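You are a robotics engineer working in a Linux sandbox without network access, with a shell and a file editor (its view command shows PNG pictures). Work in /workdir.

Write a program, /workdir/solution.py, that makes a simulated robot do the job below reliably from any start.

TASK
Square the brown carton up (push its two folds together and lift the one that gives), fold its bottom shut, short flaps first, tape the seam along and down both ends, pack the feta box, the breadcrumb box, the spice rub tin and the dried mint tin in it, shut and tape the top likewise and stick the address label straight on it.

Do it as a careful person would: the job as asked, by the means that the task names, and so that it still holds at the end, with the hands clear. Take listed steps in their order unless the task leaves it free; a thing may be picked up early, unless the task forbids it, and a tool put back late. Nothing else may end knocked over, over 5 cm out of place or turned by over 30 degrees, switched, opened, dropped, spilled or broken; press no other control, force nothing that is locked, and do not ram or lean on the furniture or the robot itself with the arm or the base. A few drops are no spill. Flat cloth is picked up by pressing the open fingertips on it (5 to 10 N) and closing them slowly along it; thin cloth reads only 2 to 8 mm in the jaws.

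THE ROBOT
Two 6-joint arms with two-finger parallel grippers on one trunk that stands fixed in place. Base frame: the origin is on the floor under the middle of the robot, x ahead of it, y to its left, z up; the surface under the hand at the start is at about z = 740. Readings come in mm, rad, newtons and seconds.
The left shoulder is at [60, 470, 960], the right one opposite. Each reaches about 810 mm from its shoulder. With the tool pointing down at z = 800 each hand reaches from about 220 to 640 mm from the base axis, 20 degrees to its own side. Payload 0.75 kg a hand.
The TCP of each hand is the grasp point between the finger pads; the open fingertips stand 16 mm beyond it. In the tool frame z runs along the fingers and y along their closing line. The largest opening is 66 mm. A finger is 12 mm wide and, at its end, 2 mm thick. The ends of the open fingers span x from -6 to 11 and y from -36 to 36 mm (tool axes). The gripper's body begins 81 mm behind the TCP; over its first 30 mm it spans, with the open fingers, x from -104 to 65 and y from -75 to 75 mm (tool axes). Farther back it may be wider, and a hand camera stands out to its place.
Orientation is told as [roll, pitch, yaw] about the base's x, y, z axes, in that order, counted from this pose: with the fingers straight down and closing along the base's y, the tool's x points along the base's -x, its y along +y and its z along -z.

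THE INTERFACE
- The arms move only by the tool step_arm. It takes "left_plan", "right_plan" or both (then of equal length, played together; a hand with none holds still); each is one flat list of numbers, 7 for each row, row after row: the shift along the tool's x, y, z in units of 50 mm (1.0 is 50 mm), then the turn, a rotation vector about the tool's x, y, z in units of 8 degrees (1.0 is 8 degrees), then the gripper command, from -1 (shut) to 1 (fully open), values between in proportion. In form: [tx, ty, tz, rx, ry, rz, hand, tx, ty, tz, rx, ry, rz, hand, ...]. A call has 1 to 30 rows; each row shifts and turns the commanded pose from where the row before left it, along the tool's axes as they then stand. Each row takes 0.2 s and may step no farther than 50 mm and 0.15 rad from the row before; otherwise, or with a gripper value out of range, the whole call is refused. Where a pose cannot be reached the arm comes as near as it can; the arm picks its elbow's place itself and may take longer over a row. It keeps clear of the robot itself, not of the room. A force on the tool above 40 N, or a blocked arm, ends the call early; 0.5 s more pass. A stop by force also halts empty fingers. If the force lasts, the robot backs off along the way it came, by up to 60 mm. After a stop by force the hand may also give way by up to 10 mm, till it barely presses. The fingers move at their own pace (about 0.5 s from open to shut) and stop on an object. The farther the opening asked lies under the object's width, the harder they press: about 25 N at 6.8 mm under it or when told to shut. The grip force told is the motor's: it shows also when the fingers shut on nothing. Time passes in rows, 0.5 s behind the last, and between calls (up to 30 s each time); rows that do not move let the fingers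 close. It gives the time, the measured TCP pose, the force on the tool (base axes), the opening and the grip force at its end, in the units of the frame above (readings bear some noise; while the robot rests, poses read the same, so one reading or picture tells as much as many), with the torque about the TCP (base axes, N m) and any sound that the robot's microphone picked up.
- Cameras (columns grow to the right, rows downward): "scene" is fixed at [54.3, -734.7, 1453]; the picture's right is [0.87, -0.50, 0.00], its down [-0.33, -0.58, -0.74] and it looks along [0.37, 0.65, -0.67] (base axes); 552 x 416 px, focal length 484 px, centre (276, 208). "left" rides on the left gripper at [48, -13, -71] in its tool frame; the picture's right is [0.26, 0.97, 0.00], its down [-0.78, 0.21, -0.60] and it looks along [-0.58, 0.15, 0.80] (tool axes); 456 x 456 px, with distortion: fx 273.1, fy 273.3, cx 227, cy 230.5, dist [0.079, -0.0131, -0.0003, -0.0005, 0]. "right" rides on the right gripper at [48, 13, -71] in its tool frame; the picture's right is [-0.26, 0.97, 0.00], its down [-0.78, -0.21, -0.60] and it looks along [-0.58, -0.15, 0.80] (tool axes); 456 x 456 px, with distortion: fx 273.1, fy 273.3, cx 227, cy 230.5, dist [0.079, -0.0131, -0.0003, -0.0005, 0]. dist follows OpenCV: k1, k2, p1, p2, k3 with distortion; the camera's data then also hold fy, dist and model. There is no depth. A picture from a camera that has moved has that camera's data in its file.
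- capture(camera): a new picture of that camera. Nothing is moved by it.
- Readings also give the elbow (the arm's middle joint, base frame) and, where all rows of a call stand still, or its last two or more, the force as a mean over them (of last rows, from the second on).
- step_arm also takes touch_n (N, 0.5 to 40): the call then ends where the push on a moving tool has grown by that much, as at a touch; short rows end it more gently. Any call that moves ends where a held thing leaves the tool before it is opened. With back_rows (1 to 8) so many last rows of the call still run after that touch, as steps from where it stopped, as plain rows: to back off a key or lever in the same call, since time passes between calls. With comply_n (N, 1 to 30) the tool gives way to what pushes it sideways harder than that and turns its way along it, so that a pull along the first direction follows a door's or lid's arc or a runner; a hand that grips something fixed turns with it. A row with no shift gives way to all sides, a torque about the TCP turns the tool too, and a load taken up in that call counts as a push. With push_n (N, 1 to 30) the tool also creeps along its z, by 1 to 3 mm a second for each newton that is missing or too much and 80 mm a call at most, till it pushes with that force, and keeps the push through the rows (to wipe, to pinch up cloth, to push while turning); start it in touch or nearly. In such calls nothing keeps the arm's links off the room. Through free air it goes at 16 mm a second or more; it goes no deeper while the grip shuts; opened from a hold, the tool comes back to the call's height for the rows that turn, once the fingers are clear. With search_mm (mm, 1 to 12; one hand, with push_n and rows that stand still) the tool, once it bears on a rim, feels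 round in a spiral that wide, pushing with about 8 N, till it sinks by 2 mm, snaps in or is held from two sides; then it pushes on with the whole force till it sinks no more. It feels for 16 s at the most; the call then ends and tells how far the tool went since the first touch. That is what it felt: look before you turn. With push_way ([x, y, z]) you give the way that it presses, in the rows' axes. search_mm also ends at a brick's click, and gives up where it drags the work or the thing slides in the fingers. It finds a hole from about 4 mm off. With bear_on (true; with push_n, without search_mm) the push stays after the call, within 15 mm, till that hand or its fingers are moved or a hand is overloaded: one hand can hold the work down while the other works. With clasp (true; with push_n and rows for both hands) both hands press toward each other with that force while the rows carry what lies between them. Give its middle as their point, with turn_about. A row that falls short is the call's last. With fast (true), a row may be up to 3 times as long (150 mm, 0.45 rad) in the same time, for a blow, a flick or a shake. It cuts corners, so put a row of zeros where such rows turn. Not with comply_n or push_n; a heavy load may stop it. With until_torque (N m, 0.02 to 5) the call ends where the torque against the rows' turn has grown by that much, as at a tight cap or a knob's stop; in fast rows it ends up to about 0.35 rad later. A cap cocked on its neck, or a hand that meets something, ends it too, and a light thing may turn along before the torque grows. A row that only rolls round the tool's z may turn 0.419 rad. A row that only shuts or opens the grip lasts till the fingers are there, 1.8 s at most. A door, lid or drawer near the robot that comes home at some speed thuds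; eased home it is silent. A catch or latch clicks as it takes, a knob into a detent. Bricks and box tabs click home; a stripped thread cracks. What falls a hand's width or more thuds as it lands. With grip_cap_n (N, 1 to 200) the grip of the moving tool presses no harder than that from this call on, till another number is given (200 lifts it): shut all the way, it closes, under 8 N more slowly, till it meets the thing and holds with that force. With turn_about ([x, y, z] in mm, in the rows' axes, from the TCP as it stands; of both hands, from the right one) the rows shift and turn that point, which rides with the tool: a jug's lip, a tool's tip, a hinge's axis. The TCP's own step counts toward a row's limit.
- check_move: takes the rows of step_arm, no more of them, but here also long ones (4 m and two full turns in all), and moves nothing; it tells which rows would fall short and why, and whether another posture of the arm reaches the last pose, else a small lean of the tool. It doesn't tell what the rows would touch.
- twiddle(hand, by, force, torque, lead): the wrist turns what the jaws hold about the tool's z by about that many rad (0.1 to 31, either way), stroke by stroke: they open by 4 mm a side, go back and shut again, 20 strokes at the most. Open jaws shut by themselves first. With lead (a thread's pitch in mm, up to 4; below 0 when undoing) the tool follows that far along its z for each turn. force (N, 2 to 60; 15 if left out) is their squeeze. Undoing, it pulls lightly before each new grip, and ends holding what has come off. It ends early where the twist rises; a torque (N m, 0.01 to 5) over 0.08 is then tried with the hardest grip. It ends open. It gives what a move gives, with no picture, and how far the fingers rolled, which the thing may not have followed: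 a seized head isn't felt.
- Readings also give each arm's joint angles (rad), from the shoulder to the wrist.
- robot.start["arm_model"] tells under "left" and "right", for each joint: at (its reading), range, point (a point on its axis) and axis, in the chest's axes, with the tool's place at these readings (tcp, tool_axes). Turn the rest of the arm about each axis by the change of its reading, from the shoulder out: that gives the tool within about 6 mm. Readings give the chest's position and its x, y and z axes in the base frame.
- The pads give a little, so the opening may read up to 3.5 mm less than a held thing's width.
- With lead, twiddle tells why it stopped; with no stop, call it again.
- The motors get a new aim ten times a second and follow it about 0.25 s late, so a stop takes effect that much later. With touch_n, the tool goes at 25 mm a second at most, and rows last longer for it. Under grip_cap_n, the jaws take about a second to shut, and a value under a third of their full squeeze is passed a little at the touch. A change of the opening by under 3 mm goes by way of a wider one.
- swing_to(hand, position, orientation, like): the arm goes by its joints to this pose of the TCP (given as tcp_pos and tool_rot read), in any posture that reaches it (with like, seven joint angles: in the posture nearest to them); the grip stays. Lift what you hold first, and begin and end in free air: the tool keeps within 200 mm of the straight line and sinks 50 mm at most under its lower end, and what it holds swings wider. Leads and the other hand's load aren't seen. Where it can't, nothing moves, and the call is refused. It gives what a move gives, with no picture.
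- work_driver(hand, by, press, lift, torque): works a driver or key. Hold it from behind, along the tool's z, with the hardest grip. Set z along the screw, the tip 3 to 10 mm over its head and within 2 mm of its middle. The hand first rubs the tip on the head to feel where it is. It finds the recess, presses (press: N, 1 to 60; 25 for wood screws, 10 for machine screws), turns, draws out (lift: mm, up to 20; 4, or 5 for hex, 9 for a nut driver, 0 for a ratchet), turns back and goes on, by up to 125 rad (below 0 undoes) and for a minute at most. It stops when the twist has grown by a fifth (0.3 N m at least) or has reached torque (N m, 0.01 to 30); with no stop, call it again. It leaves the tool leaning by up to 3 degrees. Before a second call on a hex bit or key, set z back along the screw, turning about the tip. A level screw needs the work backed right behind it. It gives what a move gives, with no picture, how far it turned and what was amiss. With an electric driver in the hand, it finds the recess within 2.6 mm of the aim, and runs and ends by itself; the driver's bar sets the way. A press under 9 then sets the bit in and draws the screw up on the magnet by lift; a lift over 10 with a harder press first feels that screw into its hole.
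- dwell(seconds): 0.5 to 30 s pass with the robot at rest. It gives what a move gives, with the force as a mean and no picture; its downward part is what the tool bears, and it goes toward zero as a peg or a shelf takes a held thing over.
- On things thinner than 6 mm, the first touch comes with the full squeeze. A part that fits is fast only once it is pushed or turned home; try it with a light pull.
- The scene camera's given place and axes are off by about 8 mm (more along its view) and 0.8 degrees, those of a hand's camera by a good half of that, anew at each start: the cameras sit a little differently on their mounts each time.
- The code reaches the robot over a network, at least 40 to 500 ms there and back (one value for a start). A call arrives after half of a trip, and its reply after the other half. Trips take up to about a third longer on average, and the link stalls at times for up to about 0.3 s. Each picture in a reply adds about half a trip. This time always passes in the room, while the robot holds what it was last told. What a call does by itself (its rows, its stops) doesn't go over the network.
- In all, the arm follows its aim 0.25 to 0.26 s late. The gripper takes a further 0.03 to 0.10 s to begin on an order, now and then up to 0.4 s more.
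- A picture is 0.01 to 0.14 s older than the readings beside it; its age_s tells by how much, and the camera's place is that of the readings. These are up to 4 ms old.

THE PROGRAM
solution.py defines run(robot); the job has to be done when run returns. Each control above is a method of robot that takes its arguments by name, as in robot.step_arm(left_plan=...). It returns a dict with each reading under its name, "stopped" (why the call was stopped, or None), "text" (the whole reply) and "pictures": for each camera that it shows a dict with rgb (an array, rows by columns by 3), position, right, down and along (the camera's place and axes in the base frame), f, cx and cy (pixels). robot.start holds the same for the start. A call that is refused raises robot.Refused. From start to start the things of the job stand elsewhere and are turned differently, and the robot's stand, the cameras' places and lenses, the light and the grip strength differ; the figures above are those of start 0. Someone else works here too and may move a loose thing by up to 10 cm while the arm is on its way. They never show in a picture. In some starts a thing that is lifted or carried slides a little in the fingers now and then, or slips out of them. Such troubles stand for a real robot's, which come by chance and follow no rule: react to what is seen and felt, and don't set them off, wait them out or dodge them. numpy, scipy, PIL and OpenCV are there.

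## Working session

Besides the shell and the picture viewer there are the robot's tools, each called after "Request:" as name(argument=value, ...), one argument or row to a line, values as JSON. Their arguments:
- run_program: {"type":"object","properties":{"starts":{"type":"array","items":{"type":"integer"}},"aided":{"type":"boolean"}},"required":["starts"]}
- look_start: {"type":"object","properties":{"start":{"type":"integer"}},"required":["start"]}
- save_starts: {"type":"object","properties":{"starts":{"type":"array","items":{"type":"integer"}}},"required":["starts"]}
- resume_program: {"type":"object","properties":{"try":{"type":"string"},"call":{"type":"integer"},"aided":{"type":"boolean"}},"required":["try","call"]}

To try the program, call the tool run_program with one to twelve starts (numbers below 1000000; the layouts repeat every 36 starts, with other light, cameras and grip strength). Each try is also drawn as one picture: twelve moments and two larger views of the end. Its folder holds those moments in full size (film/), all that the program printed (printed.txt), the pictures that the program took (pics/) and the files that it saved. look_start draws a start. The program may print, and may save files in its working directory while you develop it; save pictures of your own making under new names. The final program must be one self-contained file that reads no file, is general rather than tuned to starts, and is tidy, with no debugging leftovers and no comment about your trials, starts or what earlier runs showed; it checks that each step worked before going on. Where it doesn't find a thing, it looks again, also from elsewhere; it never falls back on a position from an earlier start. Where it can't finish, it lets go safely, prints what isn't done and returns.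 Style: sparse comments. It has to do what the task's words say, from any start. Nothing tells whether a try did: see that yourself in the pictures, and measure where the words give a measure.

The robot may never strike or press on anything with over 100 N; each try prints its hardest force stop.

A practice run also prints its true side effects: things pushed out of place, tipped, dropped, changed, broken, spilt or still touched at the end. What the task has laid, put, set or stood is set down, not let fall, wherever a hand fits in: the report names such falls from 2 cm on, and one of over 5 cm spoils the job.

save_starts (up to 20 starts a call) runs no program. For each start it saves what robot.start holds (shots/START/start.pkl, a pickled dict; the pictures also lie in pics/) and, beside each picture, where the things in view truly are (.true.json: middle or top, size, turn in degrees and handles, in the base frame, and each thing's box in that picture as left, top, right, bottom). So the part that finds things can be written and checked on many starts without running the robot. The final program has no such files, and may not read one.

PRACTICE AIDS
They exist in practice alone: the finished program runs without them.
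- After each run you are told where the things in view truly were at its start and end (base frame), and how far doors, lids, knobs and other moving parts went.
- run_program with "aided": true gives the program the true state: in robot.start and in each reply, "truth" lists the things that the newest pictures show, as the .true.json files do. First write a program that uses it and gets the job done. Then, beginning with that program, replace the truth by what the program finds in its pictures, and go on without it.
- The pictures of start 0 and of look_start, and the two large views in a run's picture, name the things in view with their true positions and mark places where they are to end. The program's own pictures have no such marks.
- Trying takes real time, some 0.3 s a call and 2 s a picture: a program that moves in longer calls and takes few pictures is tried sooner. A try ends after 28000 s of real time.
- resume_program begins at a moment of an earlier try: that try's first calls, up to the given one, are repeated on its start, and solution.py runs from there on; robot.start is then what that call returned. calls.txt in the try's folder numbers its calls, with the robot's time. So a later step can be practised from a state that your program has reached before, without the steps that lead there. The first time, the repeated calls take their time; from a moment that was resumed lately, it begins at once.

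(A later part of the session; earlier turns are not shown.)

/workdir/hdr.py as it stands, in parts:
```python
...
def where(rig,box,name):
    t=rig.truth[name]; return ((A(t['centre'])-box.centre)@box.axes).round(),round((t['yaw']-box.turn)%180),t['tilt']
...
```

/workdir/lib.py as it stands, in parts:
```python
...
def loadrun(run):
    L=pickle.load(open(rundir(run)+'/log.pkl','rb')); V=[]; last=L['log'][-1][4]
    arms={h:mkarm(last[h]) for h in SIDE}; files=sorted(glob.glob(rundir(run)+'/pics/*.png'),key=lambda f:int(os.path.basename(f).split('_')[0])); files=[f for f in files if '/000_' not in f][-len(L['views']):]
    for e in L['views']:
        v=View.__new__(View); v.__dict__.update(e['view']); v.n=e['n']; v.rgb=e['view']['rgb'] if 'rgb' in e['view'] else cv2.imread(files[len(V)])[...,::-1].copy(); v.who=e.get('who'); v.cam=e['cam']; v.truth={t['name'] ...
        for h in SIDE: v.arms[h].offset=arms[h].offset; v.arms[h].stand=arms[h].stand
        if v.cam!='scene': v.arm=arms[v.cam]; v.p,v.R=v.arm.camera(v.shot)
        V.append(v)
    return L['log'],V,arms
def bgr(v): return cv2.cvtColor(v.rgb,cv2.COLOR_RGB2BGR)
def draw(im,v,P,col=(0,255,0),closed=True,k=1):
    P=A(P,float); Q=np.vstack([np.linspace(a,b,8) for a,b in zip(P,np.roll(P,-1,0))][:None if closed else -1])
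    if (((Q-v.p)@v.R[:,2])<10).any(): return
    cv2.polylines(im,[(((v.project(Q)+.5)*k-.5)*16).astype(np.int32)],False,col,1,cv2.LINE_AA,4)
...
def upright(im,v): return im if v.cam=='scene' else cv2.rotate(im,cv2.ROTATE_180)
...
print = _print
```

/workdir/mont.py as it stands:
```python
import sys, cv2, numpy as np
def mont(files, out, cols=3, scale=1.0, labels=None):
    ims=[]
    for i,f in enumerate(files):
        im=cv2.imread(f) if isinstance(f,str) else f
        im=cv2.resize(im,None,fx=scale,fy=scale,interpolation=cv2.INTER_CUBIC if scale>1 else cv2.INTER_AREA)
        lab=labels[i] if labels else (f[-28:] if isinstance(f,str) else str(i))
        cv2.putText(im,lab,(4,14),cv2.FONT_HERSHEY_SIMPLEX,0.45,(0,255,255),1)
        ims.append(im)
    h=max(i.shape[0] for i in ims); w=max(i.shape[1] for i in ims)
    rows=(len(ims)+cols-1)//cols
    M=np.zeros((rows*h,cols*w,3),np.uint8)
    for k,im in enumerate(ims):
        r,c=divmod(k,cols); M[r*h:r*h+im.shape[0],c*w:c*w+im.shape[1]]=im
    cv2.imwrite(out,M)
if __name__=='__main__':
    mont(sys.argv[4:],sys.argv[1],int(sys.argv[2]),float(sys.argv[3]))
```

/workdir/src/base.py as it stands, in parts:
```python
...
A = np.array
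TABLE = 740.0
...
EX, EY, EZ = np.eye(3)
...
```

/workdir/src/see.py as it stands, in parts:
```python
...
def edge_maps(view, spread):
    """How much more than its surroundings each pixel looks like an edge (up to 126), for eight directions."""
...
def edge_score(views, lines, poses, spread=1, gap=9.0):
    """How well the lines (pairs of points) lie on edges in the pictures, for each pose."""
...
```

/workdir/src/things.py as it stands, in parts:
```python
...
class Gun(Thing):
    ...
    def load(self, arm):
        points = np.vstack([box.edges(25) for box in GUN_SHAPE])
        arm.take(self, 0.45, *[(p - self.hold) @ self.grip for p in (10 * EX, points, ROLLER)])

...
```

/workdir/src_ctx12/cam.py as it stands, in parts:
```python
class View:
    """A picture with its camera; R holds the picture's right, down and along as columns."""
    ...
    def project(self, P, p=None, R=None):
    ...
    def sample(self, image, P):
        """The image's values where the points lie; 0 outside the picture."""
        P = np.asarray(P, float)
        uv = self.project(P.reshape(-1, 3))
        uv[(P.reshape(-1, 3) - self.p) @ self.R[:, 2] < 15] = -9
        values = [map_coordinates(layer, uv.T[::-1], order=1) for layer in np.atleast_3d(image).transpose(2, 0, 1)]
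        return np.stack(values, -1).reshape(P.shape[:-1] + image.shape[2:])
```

```bash
cd /workdir; cat src/main.py src/carry.py src/square.py
```

```text
class Job:
    def __init__(self, rig):
        self.rig, self.sleeve, self.box, self.goods, self.gun, self.label = rig, None, None, [], None, None

    def look_round(self):
        self.sleeve, self.goods, self.gun, self.label = survey(self.rig)

    def square(self):
        bring_gun(self.rig, self.gun, ASIDE)
        square_up(self.rig, self.sleeve)

    def stand(self):
        self.box = stand_up(self.rig, self.sleeve)

    def fold(self):
        fold_flaps(self.rig, self.box)

    def tape(self):
        tape_seam(self.rig, self.box, self.gun)

    def turn(self):
        self.box = turn_over(self.rig, self.box)
        open_wide(self.rig, self.box)

    def fill(self):
        pack_all(self.rig, self.box, self.goods)

    def address(self):
        stick_label(self.rig, self.box, self.label)

    def steps(self):
        return [('finding the things', self.look_round), ('squaring the carton up', self.square), ('standing it bottom up', self.stand),
                ('folding the bottom', self.fold), ('taping the bottom', self.tape), ('turning the carton over', self.turn),
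                ('packing the goods', self.fill), ('folding the top', self.fold), ('taping the top', self.tape),
                ('sticking the label on', self.address)]

    def clear_hands(self):
        rig = self.rig
        for arm in rig.arms.values():
            thing = arm.load and arm.load.thing
            with contextlib.suppress(Failed):
                if isinstance(thing, Gun):
                    lay_gun_down(rig, thing, thing.home)
                elif isinstance(thing, Item):
                    set_down(rig, arm, thing, thing.foot, thing.turn, thing.grip)
        back_off(rig)
        for arm in rig.arms.values():
            with contextlib.suppress(Failed):
                rig.travel(arm, PARKED)


def run(robot):
    job = Job(Rig(robot))
    steps = job.steps()
    try:
        while steps:
            steps[0][1]()
            steps.pop(0)
    except Failed as reason:
        print(f'Stopped because {reason}. Not done: {", ".join(name for name, _ in steps)}.')
    job.clear_hands()
CLASP = {'bottom': -70, 'top': -23}


def clasp_and_turn(rig, path, lift, squeeze, across, skew=0.0):
    """Carries the carton by its end walls along (middle of the hold, turn, roll, left hand's dip, right hand's tilt)."""
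    left, right = rig.left, rig.right

    def left_stop(frame, option, gap=0.0, force=squeeze):
        middle, turn, roll, dip, _ = frame
        e = heading(turn)
        R = rot(EZ, option[1]) @ rot(np.cross(EZ, e), dip * option[2]) @ rot(e, roll + option[0]) @ lean(90, e)
        return at(middle - e * (118.5 + gap + 5 * abs(R[:, 0] @ e)) - rot(e, roll) @ EZ * skew, R, SHUT, e * force, MID)

    def right_stop(frame, option, gap=0.0, force=squeeze):
        middle, turn, roll, _, tilt = frame
        e = heading(turn)
        R = rot(e, roll + across) @ lean(90 - tilt, -e, option)
        return at(middle + e * (118.5 + gap + 5 * abs(R[:, 0] @ e)), R, grip_for(62), -e * force, MID)

    def above(frame, by):
        return (frame[0] + EZ * by, *frame[1:])

    keys = [path[0], above(path[0], lift[0]), *path[1:-1], above(path[-1], lift[1]), above(path[-1], 10)]
    frames = [tuple(x + (y - x) * t for x, y in zip(a, b)) for a, b in zip(keys, keys[1:])
              for t in np.linspace(0, 1, 2 + int(max(abs(b[1] - a[1]), abs(b[2] - a[2])) / 9))[1:]]
    picks = {}
    lefts = [(r, yaw, k) for yaw in (0, -15, -25, 15, -35) for k in (1, 0.6) for r in (0, 90, 180, -90, -120, -150, 150, 60)]
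    for arm, stop, options in ((left, left_stop, lefts), (right, right_stop, (0, 180))):
        ways = {o: [stop(above(path[0], 50), o, 30, 0), stop(path[0], o, 15, 0), *[stop(f, o) for f in frames],
                    stop(path[-1], o, 25, 0)] for o in options}
        picks[arm], q = rig.choose(arm, ways, ('carton', 'arm'))
        rig.travel(arm, q, ways[picks[arm]][0].grip)

    def pair(frame, gap=0.0, force=squeeze):
        return left_stop(frame, picks[left], gap, force), right_stop(frame, picks[right], gap, force)

    rig.both([pair(path[0], 15, 0)], 20)
    rig.settle(left, right, tolerance=2.5)
    rig.both([pair(path[0], 0, 2), pair(path[0])], 5)
    rig.both([pair(f) for f in frames], 15)
    with contextlib.suppress(Stopped):
        rig.both([pair(path[-1], 0, squeeze * 0.7), pair(above(path[-1], -2), 0, 4)], 4)
    rig.both([pair(path[-1], 14, 0)], 4)
    rig.both([pair(above(path[-1], 30), 35, 0)])


def work_place(rig):
    places = [(394 - 0.3 * k, -215 - k, -52 + k / 20) for k in range(0, 71, 10)]
    return max(places, key=lambda pose: min(14, room_for(rig, Carton(pose, 'top', 90, 90))))


def stand_up(rig, sleeve):
    """Sets the squared carton on its top flaps, bottom up."""
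    for _ in range(3):
        box = Carton(work_place(rig), 'bottom')
        start, end = sleeve.at(-79, 0, 113.5), box.at(0, 30, -46.5)
        middle = (start + end) / 2 * [1, 1, 0] + EZ * (TABLE + 205)
        with recovering(rig):
            path = [(start, sleeve.turn, 0, 24, 10), (middle, (sleeve.turn + box.turn) / 2, -50, 0, 15), (end, box.turn, -90, 10, 26)]
            clasp_and_turn(rig, path, (70, 30), 12, 90, 6)
        if inspect(rig, box, sleeve)[0] is box:
            return box
        if sleeve.angle < 80:
            square_up(rig, sleeve)
    raise Failed('the carton does not stand up')


def centre_up(rig, box):
    """Puts the carton back where the hands can work on it, if it has been shifted."""
    for dip, tilt in ((20, 26), (32, 38), (8, 14), (40, 50), (20, 26)):
        if math.dist(box.pose[:2], box.home[:2]) < 32 and abs(box.turn - box.home[2]) < 12:
            return
        path = [(Carton(pose, box.side).at(0, 0, CLASP[box.side]), pose[2], 0, dip, tilt) for pose in (box.pose, box.home)]
        with recovering(rig):
            clasp_and_turn(rig, path, (10, 10), 15, 0)
            box.place(box.home)
        inspect(rig, box)


def turn_over(rig, box):
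    for _ in range(3):
        goal = Carton(work_place(rig), 'top')
        start, end = box.at(0, 0, CLASP['bottom']), goal.at(0, 0, CLASP['top'])
        middle = (start + end) / 2 * [1, 1, 0] + EZ * (TABLE + 210)
        with recovering(rig):
            clasp_and_turn(rig, [(start, box.turn, 0, 20, 26), (middle, -70, 90, 0, 0), (end, goal.turn, 180, 20, -26)], (70, 90), 15, 0)
        if inspect(rig, goal, box)[0] is goal:
            return goal
    raise Failed('the carton is not turned over')
def room_for(rig, *things):
    """Least clearance of the carton, in any of these places, from everything else."""
    return clearance(np.vstack([box.edges(20) for thing in things for box in thing.boxes()]), rig.obstacles('carton'))


def spare(rig, arm, stops):
    return min(9.0, rig.rate(arm, stops, ('carton', 'table', 'arm'))[0])


def between(first, last, angle=0.0):
    steps = 2 + int(max(math.dist(first.pose[:2], last.pose[:2]) / 25, abs(first.turn - last.turn) / 6))
    return [Sleeve(pose, angle) for pose in np.linspace(first.pose, last.pose, steps)]


def behind_fold(sleeve, hold, gap=0.0, up=2.0, force=0.0, down=0.0):
    """The shut left hand on the table behind the left fold; hold is its lean, heading and roll."""
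    R = lean(hold[0], heading(sleeve.turn + hold[1]), hold[2])
    return at(sleeve.at(-198 - gap, 0, up), R, SHUT, sleeve.e * force - EZ * down, MID)


def on_fold(sleeve, tilt, angle, gap=0.0, up=0.0, force=0.0, along=0.0):
    """The open right hand on the right fold, which swings round the foot of its wall."""
    spoke, ahead = (sleeve.axes @ rot(EY, -a) @ EX for a in (angle, angle + 90))
    R = lean(np.interp(angle, [60, 90, 160], [tilt, 15, 5]), -sleeve.e)
    return at(sleeve.at(36, 0, 3.7 + up) + spoke * (161 + gap), R, grip_for(56), ahead * along - spoke * force)


def squaring_ends(rig):
    """Places with room to bend the carton over, each with the left hand's hold there; the best first."""
    ends = []
    for x, y, turn in ((405, -95, -86), (405, -122, -86), (375, -135, -80), (395, -148, -80), (340, -150, -72), (350, -172, -75), (315, -175, -65), (305, -198, -62)):
        end = Sleeve((*(A([x, y]) + 198 * heading(turn)[:2]), turn), 50)
        ways = {hold: [behind_fold(end, hold, *gap) for gap in ((0, 2), (25, 17), (70, 140))] for hold in itertools.product((44, 50), (5, 20, -10), [-90])}
        score, hold = max(((spare(rig, rig.left, way), hold) for hold, way in ways.items()), key=lambda pair: pair[0])
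        ends.append((min(score, room_for(rig, end)), end, hold))
    return sorted(ends, key=lambda entry: -entry[0])


def squaring_plan(rig, sleeve, ends, least):
    """How the carton can be squared from where it lies: score, left hold, right tilt, end place and left hold there."""
    angle = max(2, sleeve.angle)
    holds = [(k, h, -90) for k in ((35, 40, 29) if angle < 55 else (46,)) for h in (20, 5, 35, -10)]
    holds = [(spare(rig, rig.left, [behind_fold(sleeve, hold, 12, 60), behind_fold(sleeve, hold, 11, -1)]), hold) for hold in holds]
    score, hold = max(holds, key=lambda pair: pair[0])
    best = least - 0.1, None
    for limit, end, last in ends:
        limit = min(limit, score)
        if limit > best[0]:
            limit = min(limit, room_for(rig, *between(sleeve, end, max(50, angle))[1:]))
        if limit > best[0]:
            limit = min(limit, spare(rig, rig.left, [behind_fold(sleeve, hold), behind_fold(end, last)]))
        for tilt in (25, 16) if limit > best[0] else ():
            arc = [on_fold(sleeve, tilt, angle, 10, 60), on_fold(sleeve, tilt, angle, 10, -4), on_fold(sleeve, tilt, max(50, angle))]
            arc += [on_fold(end, tilt, a) for a in (50, 90, 136)]
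            best = max(best, (min(limit, spare(rig, rig.right, arc)), (hold, tilt, end, last)), key=lambda pair: pair[0])
    return best


def press_way(rig, arm, path, spots):
    """A way for the hand to press on one of the spots of the flat carton while it follows the path; or None."""
    tools = [(k, -65, roll) for k in (35, 40) for roll in (0, -90)] if arm is rig.left else [(0, 20, 0), (20, 20, 0)]
    for (k, h, roll), spot in itertools.product(tools, spots):
        points, R = [flat.at(*spot, 10) for flat in path], lean(k, heading(h), roll)
        way = [at(b, R, SHUT, 3 * unit(b - a) - 8 * EZ, UNDER) for a, b in zip(points[:1] + points, points)]
        way = [Stop(way[0].p + EZ * 45, R, SHUT), *way]
        if spare(rig, arm, way) > 6:
            return way


def drag(rig, sleeve, goal, ways):
    for arm, way in ways.items():
        rig.travel(arm, rig.choose(arm, {0: way})[1], SHUT)
    rig.settle(*ways, tolerance=2.0)
    for stops in (lambda way: way[1:2], lambda way: way[2:], lambda way: [Stop(way[-1].p + EZ * 45, way[-1].R)]):
        if len(ways) == 2:
            rig.both(list(zip(stops(ways[rig.left]), stops(ways[rig.right]))), 8)
        else:
            rig.go(rig.right, *stops(ways[rig.right]), speed=8)
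    sleeve.place(goal.pose)


def better_place(rig, sleeve, ends, good):
    """A place where the flat carton can be squared, or one nearer to that, and ways for the hands to drag it there."""
    def effort(first, last):
        return math.dist(first.pose[:2], last.pose[:2]) + 2 * abs(first.turn - last.turn)

    def ways_to(goal, spots):
        path, ways = between(sleeve, goal), {}
        for arm in spots if room_for(rig, *path) > least else ():
            ways[arm] = press_way(rig, arm, path, spots[arm])
            if not ways[arm]:
                return None
        return ways and (goal, ways)

    turns = [sleeve.turn] + [sleeve.turn + wrap(turn - sleeve.turn) for turn in range(-100, -51, 12)]
    goals = [Sleeve((x, y, turn)) for x in range(370, 471, 20) for y in range(-390, -189, 20) for turn in turns]
    goals = (g for g in sorted(goals, key=lambda g: effort(sleeve, g))
             if g.at(-198, 0, 0)[0] > 290 and room_for(rig, g) > 12 and squaring_plan(rig, g, ends, good)[1])
    goals, least = list(itertools.islice(goals, 24)), min(6.0, room_for(rig, sleeve) - 2)
    two = {rig.left: [(x, y) for x in (-160, -100) for y in (-70, 0, 70, -105, 105)], rig.right: [(140, 40), (140, -40), (60, -60)]}
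    moves = [(goal, two) for goal in goals]
    steps = []
    for way, length in itertools.product(range(0, 360, 15), (20, 40, 65, 90)):
        ahead, goal = heading(way - sleeve.turn)[:2], Sleeve(sleeve.pose + heading(way) * length)
        steps += [(goal, two), (goal, {rig.right: [ahead / np.abs(ahead / (170, 108)).max()]})]
    for turn in (-24, -16, -8, 8, 16, 24):
        goal = Sleeve((*(sleeve.at(-130, 0, 0) + 130 * heading(sleeve.turn + turn))[:2], sleeve.turn + turn))
        steps.append((goal, {rig.right: [(170, 0)]}))
    if goals:
        moves += sorted(steps, key=lambda step: min(effort(step[0], goal) for goal in goals))
    return next(filter(None, (ways_to(*move) for move in moves if move[0].pose[0] > 330)), None)


def open_sleeve(rig, sleeve, plan, offsets):
    """Pushes the folds together, lifts the right one and bends the walls over, so that they stay square."""
    left, right = rig.left, rig.right
    (hold, tilt, end, last), first = plan, max(2, sleeve.angle)
    for arm, way in ((left, [behind_fold(sleeve, hold, 12, 60), behind_fold(sleeve, hold), behind_fold(end, last)]),
                     (right, [on_fold(sleeve, tilt, first, 10, 60), *[on_fold(end, tilt, a) for a in (50, 90, 136)]])):
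        rig.travel(arm, rig.choose(arm, {0: way})[1], way[0].grip)
    view = rig.look(right)
    here, elsewhere = (sleeve.find([view], reach)[1] for reach in (16, 130))
    if elsewhere > max(here + 0.06, sleeve.sure):
        raise Failed('the carton has been moved')
    rig.world['carton'] = sleeve.solids(span((-198, 198), (-131, 131), (0, 170)))
    rig.both([(behind_fold(sleeve, hold, 11, 12), on_fold(sleeve, tilt, first, 10, 6))], 15)
    rig.settle(left, right, tolerance=1.5)
    depth = np.interp(math.dist(right.target[0][:2], shoulder('right')[:2]), [280, 380], [7.5, 11])
    rig.both([(behind_fold(sleeve, hold, 10, -2, 0, 5), on_fold(sleeve, tilt, first, 10, -depth if first < 10 else 3))], 4)
    low, high = (max(-5, (arm.pose[0] + arm.pose[1] @ tip)[2] - TABLE) for arm, tip in ((left, MID + EY * 2), (right, UNDER)))
    if max(low, high * (first < 10)) > 6:
        raise Failed('a hand has come down on the carton')
    high = high * (first < 10) + next(offsets) - 0.3

    def pair(where, hold, angle, force=None):
        force = force or np.interp(angle, [10, 25, 35, 50, 70, 85], [14, 10, 7, 4, 5, 9])
        stop, up = on_fold(where, tilt, angle, 0, high, force, 2.3), np.interp(angle, [30, 50], [0, 5])
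        return behind_fold(where, hold, -up / math.tan(math.radians(angle)), low + 2 + up, -stop.push @ where.e), stop

    rig.go(right, on_fold(sleeve, tilt, first, 7, high), speed=3)
    rig.settle(right, tolerance=0.7)
    rig.both([(behind_fold(sleeve, hold, 0, low - 1, force, 2.5), on_fold(sleeve, tilt, first, 0, high, force))
              for force in (5, np.interp(first, [10, 35], [14, 7]))], 4)
    rig.both([pair(sleeve, hold, first + a) for a in (2, 4, 6)], 4)
    half = max(50, first + 6)
    for angles in np.split(np.linspace(first + 8, half, 11), [4]):
        rig.both([pair(sleeve, hold, a) for a in angles], 12)
        if np.linalg.norm(right.miss) > 12:
            raise Failed('the fold did not give')
    slide, sleeve.angle = between(sleeve, end), half
    rig.both([pair(where, mix, half) for where, mix in zip(slide, np.linspace(hold, last, len(slide)))], 12)
    sleeve.place(end.pose)
    rig.both([pair(end, last, a) for a in np.linspace(half, 85, 10)], 12)
    rig.both([pair(end, last, 88, 20)], 4)
    rig.go(left, behind_fold(end, last, 14, low + 7), speed=2)
    sleeve.angle = 90.0
    rig.world['carton'] = sleeve.boxes()
    rig.go(left, behind_fold(end, last, 25, 17), behind_fold(end, last, 70, 140))
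    rig.travel(left, PARKED)
    rig.go(right, *[on_fold(end, tilt, a, 0, high, np.interp(a, [85, 100, 120, 160], [20, 16, 9, 5]), 2.3) for a in range(91, 137, 3)], speed=10)
    rig.call('dwell', seconds=7)
    rig.go(right, *[on_fold(end, tilt, a, np.interp(a, [92, 120], [1.5, 0]), high, np.interp(a, [112, 120], [0, 3])) for a in range(132, 91, -4)], speed=8)
    withdraw(rig, right, end.e * 60 + EZ * 30)


def square_up(rig, sleeve):
    offsets = itertools.cycle((0, -1.2, 1.2, 0, -2.4, 2.4))
    for _ in range(12):
        ends = squaring_ends(rig)
        good = min(7.0, ends[0][0] - 0.5)
        score, plan = squaring_plan(rig, sleeve, ends, good - 7)
        move = better_place(rig, sleeve, ends, good) if score < good - 2 and sleeve.angle < 10 else None
        with recovering(rig):
            if move:
                drag(rig, sleeve, *move)
            elif plan:
                open_sleeve(rig, sleeve, plan, offsets)
        inspect(rig, sleeve)
        if sleeve.angle > 80:
            return
    raise Failed('the carton does not square up')
```

```bash
cd /workdir; cat > t_edge.py <<'E'
from lib import *
ims=[];names=[]
for s in range(36):
    st=pickle.load(open(f'shots/{s}/start.pkl','rb'))
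    v=View(st['pictures']['scene'])
    xs=np.arange(420,150,-2.0); ys=np.arange(350,-650,-2.0)
    P=np.dstack([*np.meshgrid(xs,ys,indexing='ij'),np.full((len(xs),len(ys)),740.0)])
    uv=v.project(P).astype(np.float32)
    im=cv2.remap(bgr(v),uv,None,cv2.INTER_LINEAR)
    for x in (200,240,280,320):
        r=int((420-x)/2); im[r,::6]=(0,255,0); im[r,1::6]=(0,255,0)
    ims.append(im); names.append(str(s))
mont(ims,'v/a.png',4,0.95,names)
E
python3 t_edge.py
```

```text
(no output)
```

View /workdir/v/a.png

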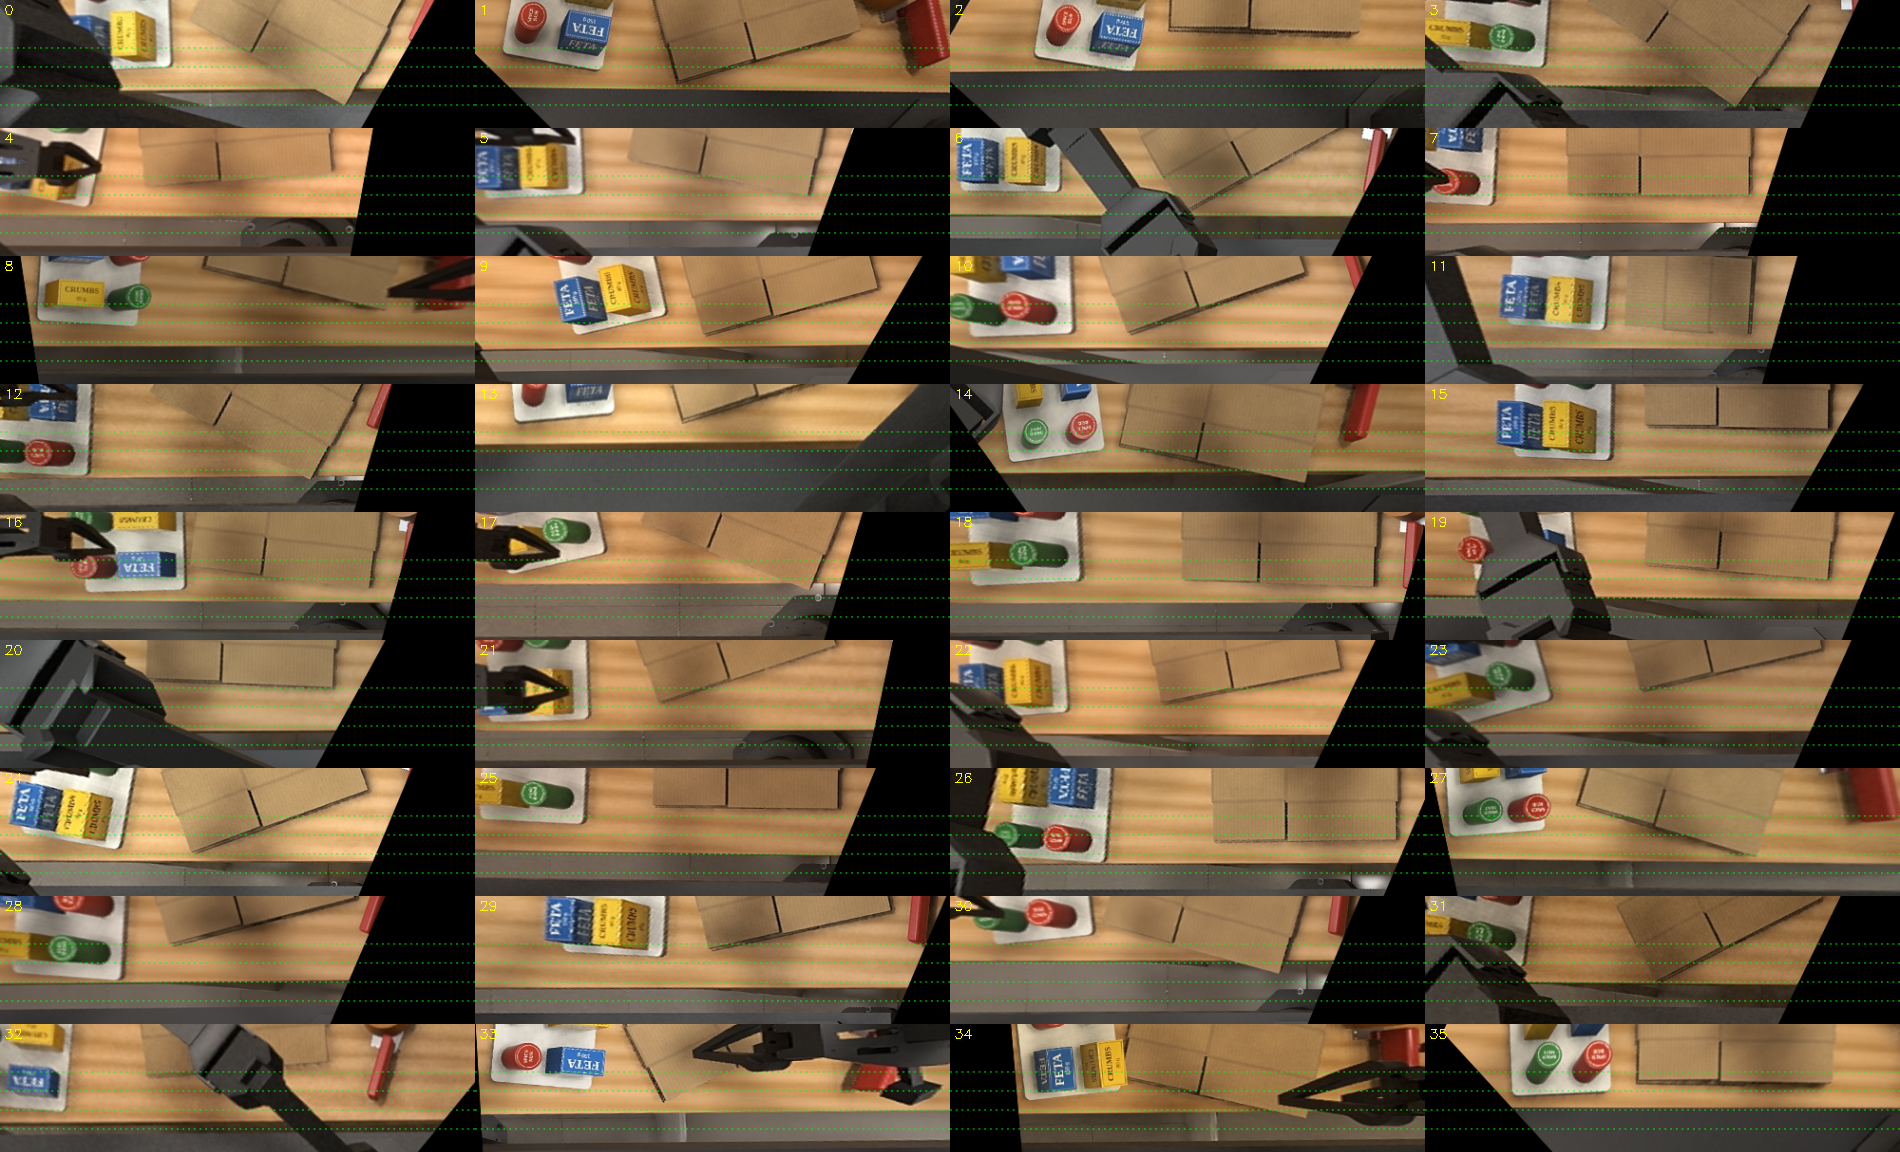

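```bash
cd /workdir; cat > t_edge.py <<'E'
from lib import *
import glob
def near_edge(views):
    xs = np.arange(190, 330, 2.0)
    scores = edge_score(views, A([[(0, -480, TABLE), (0, 240, TABLE)]]), np.outer(xs, EX), 3)
    o=np.argsort(-scores); far=[i for i in o if abs(xs[i]-xs[o[0]])>10][0]
    return xs[o[0]], round(scores[o[0]],2), xs[far], round(scores[far],2)
for d in sorted(glob.glob('runs/059*')+glob.glob('runs/06[5-8]*')):
    run=os.path.basename(d)
    if not os.path.exists(d+'/log.pkl'): continue
    try: log,V,arms=loadrun(run)
    except Exception as e: print(run,'err'); continue
    hand=[v for v in V if v.cam!='scene'][:15]; sc=[v for v in V if v.cam=='scene'][:1]
    s=int(run.split('start')[1])
    print(run,s%36,*map(float,near_edge(hand)),'|',*(map(float,near_edge(sc)) if sc else ''))
    edge_maps.cache_clear()
E
python3 t_edge.py
```

```text
059_start11 11 234.0 0.19 276.0 0.11 |
059_start15 15 226.0 0.25 262.0 0.05 |
059_start16 16 234.0 0.2 252.0 0.07 |
059_start19 19 232.0 0.27 292.0 0.08 |
059_start26 26 234.0 0.27 296.0 0.04 |
059_start29 29 230.0 0.28 296.0 0.13 |
059_start3 3 228.0 0.25 266.0 0.09 |
059_start32 32 238.0 0.23 298.0 0.06 |
059_start33 33 238.0 0.27 296.0 0.09 |
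059_start34 34 232.0 0.23 262.0 0.04 |
059_start5 5 238.0 0.29 286.0 0.06 |
059_start7 7 234.0 0.24 290.0 0.1 |
065_start11 11 234.0 0.19 274.0 0.1 | 224.0 0.24 288.0 0.1
065_start16 16 234.0 0.2 252.0 0.07 | 234.0 0.23 328.0 0.1
065_start18 18 230.0 0.2 268.0 0.14 | 228.0 0.47 270.0 0.21
065_start2 2 232.0 0.3 322.0 0.1 | 288.0 0.03 322.0 0.01
065_start25 25 238.0 0.2 296.0 0.17 | 240.0 0.39 300.0 0.11
065_start26 26 234.0 0.27 296.0 0.03 | 218.0 0.4 260.0 0.11
066_start10 10 234.0 0.22 256.0 0.07 | 192.0 0.35 230.0 0.31
066_start14 14 236.0 0.23 274.0 0.02 | 274.0 0.01 322.0 0.01
066_start15 15 226.0 0.25 262.0 0.05 | 228.0 0.28 328.0 0.16
066_start30 30 284.0 0.3 320.0 0.05 | 284.0 0.37 204.0 0.19
066_start52 16 234.0 0.15 254.0 0.08 | 244.0 0.34 190.0 0.24
066_start54 18 232.0 0.22 270.0 0.12 | 226.0 0.43 268.0 0.23
067_start72 0 232.0 0.19 270.0 0.08 | 226.0 0.25 290.0 0.13
067_start78 6 230.0 0.25 268.0 0.05 | 226.0 0.26 276.0 0.09
067_start91 19 232.0 0.28 270.0 0.05 | 240.0 0.41 208.0 0.15
068_start72 0 232.0 0.19 268.0 0.07 | 224.0 0.24 290.0 0.13
068_start73 1 232.0 0.18 268.0 0.03 | 226.0 0.29 274.0 0.05
068_start76 4 236.0 0.25 294.0 0.07 | 276.0 0.09 228.0 0.03
068_start77 5 238.0 0.25 286.0 0.07 | 296.0 0.15 320.0 0.04
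068_start80 8 232.0 0.22 278.0 0.07 | 244.0 0.36 326.0 0.12
068_start81 9 236.0 0.21 300.0 0.04 | 230.0 0.23 282.0 0.05
068_start84 12 236.0 0.24 296.0 0.07 | 230.0 0.37 310.0 0.06
068_start85 13 286.0 0.31 328.0 0.04 | 304.0 0.09 200.0 0.0
068_start89 17 284.0 0.3 322.0 0.04 | 280.0 0.16 268.0 0.01
068_start92 20 230.0 0.21 288.0 0.04 | 236.0 0.21 328.0 0.2
```

```bash
cd /workdir; cat > t_edge.py <<'E'
from lib import *
import glob
def near_edge(views):
    xs, ys = np.arange(180, 350, 2.0), np.arange(-480, 240, 8.0)
    P = np.dstack([*np.meshgrid(xs, ys), np.full((len(ys), len(xs)), TABLE)])
    rise = seen = 0
    for view in views:
        hue, sat, val = cv2.split(cv2.cvtColor(view.rgb, cv2.COLOR_RGB2HSV))
        wood = view.sample(np.where((hue > 8) & (hue < 24) & (sat > 85) & (val > 90), 2.0, 1.0), P)
        both = np.minimum(wood[:, 6:], wood[:, :-6]) >= 1
        rise, seen = rise + ((wood[:, 6:] - wood[:, :-6]) * both).sum(0), seen + both.sum(0)
    scores = np.convolve(rise / (seen + 40), np.ones(5) / 5, 'same'); xs=xs[3:-3]
    o=np.argsort(-scores); far=[i for i in o if abs(xs[i]-xs[o[0]])>14][0]
    return xs[o[0]], round(scores[o[0]],2), xs[far], round(scores[far],2), seen[o[0]]
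for d in sorted(glob.glob('runs/059*')+glob.glob('runs/06[5-8]*')):
    run=os.path.basename(d)
    if not os.path.exists(d+'/log.pkl'): continue
    try: log,V,arms=loadrun(run)
    except Exception as e: print(run,'err'); continue
    hand=[v for v in V if v.cam!='scene'][:15]; sc=[v for v in V if v.cam=='scene'][:1]
    s=int(run.split('start')[1])
    print(run,s%36,*map(float,near_edge(hand)),'|',*(map(float,near_edge(sc)) if sc else ''))
E
python3 t_edge.py
```

```text
059_start11 11 236.0 0.66 294.0 0.03 434.0 |
059_start15 15 226.0 0.7 284.0 0.03 496.0 |
059_start16 16 232.0 0.61 318.0 0.03 463.0 |
059_start19 19 232.0 0.72 310.0 0.02 518.0 |
059_start26 26 234.0 0.5 338.0 0.07 488.0 |
059_start29 29 230.0 0.71 312.0 0.04 478.0 |
059_start3 3 226.0 0.65 300.0 0.05 497.0 |
059_start32 32 238.0 0.7 302.0 0.01 532.0 |
059_start33 33 236.0 0.68 254.0 0.02 522.0 |
059_start34 34 230.0 0.65 290.0 0.04 464.0 |
059_start5 5 238.0 0.68 302.0 0.04 531.0 |
059_start7 7 234.0 0.7 324.0 0.03 502.0 |
065_start11 11 236.0 0.66 292.0 0.03 436.0 | 226.0 0.43 284.0 0.05 76.0
065_start16 16 234.0 0.62 320.0 0.03 473.0 | 230.0 0.5 334.0 0.01 88.0
065_start18 18 230.0 0.7 296.0 0.06 457.0 | 228.0 0.67 298.0 0.02 90.0
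065_start2 2 232.0 0.66 288.0 0.02 538.0 | 272.0 0.57 186.0 0.0 86.0
065_start25 25 236.0 0.6 310.0 0.03 501.0 | 240.0 0.54 342.0 0.01 80.0
065_start26 26 234.0 0.5 338.0 0.07 488.0 | 218.0 0.6 338.0 0.03 90.0
066_start10 10 234.0 0.64 286.0 0.02 475.0 | 226.0 0.64 332.0 0.01 83.0
066_start14 14 236.0 0.65 208.0 0.02 498.0 | 234.0 0.57 218.0 0.05 86.0
066_start15 15 226.0 0.7 284.0 0.03 504.0 | 226.0 0.67 336.0 0.15 86.0
066_start30 30 282.0 0.73 300.0 0.03 576.0 | 282.0 0.49 266.0 0.05 86.0
066_start52 16 234.0 0.62 332.0 0.03 475.0 | 244.0 0.48 328.0 0.0 86.0
066_start54 18 232.0 0.69 298.0 0.07 523.0 | 226.0 0.64 296.0 0.07 90.0
067_start72 0 232.0 0.65 294.0 0.03 470.0 | 226.0 0.45 292.0 0.05 85.0
067_start78 6 230.0 0.67 292.0 0.05 478.0 | 224.0 0.43 282.0 0.07 84.0
067_start91 19 232.0 0.72 314.0 0.02 491.0 | 236.0 0.66 304.0 0.0 88.0
068_start72 0 230.0 0.64 292.0 0.03 466.0 | 226.0 0.45 292.0 0.06 85.0
068_start73 1 232.0 0.63 310.0 0.02 444.0 | 224.0 0.39 334.0 0.0 76.0
068_start76 4 234.0 0.66 286.0 0.02 527.0 | 214.0 0.52 274.0 0.01 81.0
068_start77 5 236.0 0.68 302.0 0.04 530.0 | 238.0 0.65 314.0 0.04 89.0
068_start80 8 232.0 0.67 314.0 0.04 465.0 | 242.0 0.41 322.0 0.03 89.0
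068_start81 9 236.0 0.7 320.0 0.03 470.0 | 230.0 0.43 340.0 0.01 90.0
068_start84 12 236.0 0.62 338.0 0.02 460.0 | 228.0 0.5 266.0 0.0 81.0
068_start85 13 284.0 0.74 312.0 0.03 615.0 | 300.0 0.67 328.0 0.0 90.0
068_start89 17 284.0 0.75 300.0 0.02 630.0 | 274.0 0.64 290.0 0.01 88.0
068_start92 20 230.0 0.68 314.0 0.02 433.0 | 236.0 0.39 252.0 0.01 70.0
```

```bash
cd /workdir; python3 - <<'E'
from lib import *
log,V,arms=loadrun('065_start2')
ims=[cv2.imread('shots/2/pics/000_scene.png')]
for v in V[:15]:
    if v.n in (9,11,24,26,29):
        im=bgr(v); draw(im,v,[(232,-500,740),(232,300,740)],(0,255,0),False); draw(im,v,[(272,-500,740),(272,300,740)],(0,0,255),False); ims.append(upright(im,v))
v=View(pickle.load(open('shots/2/start.pkl','rb'))['pictures']['scene']); print(v.p,v.R[:,2],v.f)
draw(ims[0],v,[(232,-500,740),(232,300,740)],(0,255,0),False); draw(ims[0],v,[(272,-500,740),(272,300,740)],(0,0,255),False)
ims=[cv2.resize(i,(552,456)) for i in ims]
mont(ims,'v/a.png',3,1,['']*len(ims))
E
```

```text
[-381.3  538.9 1639.1] [ 0.59 -0.54 -0.6 ] [571.5 571.5]
```

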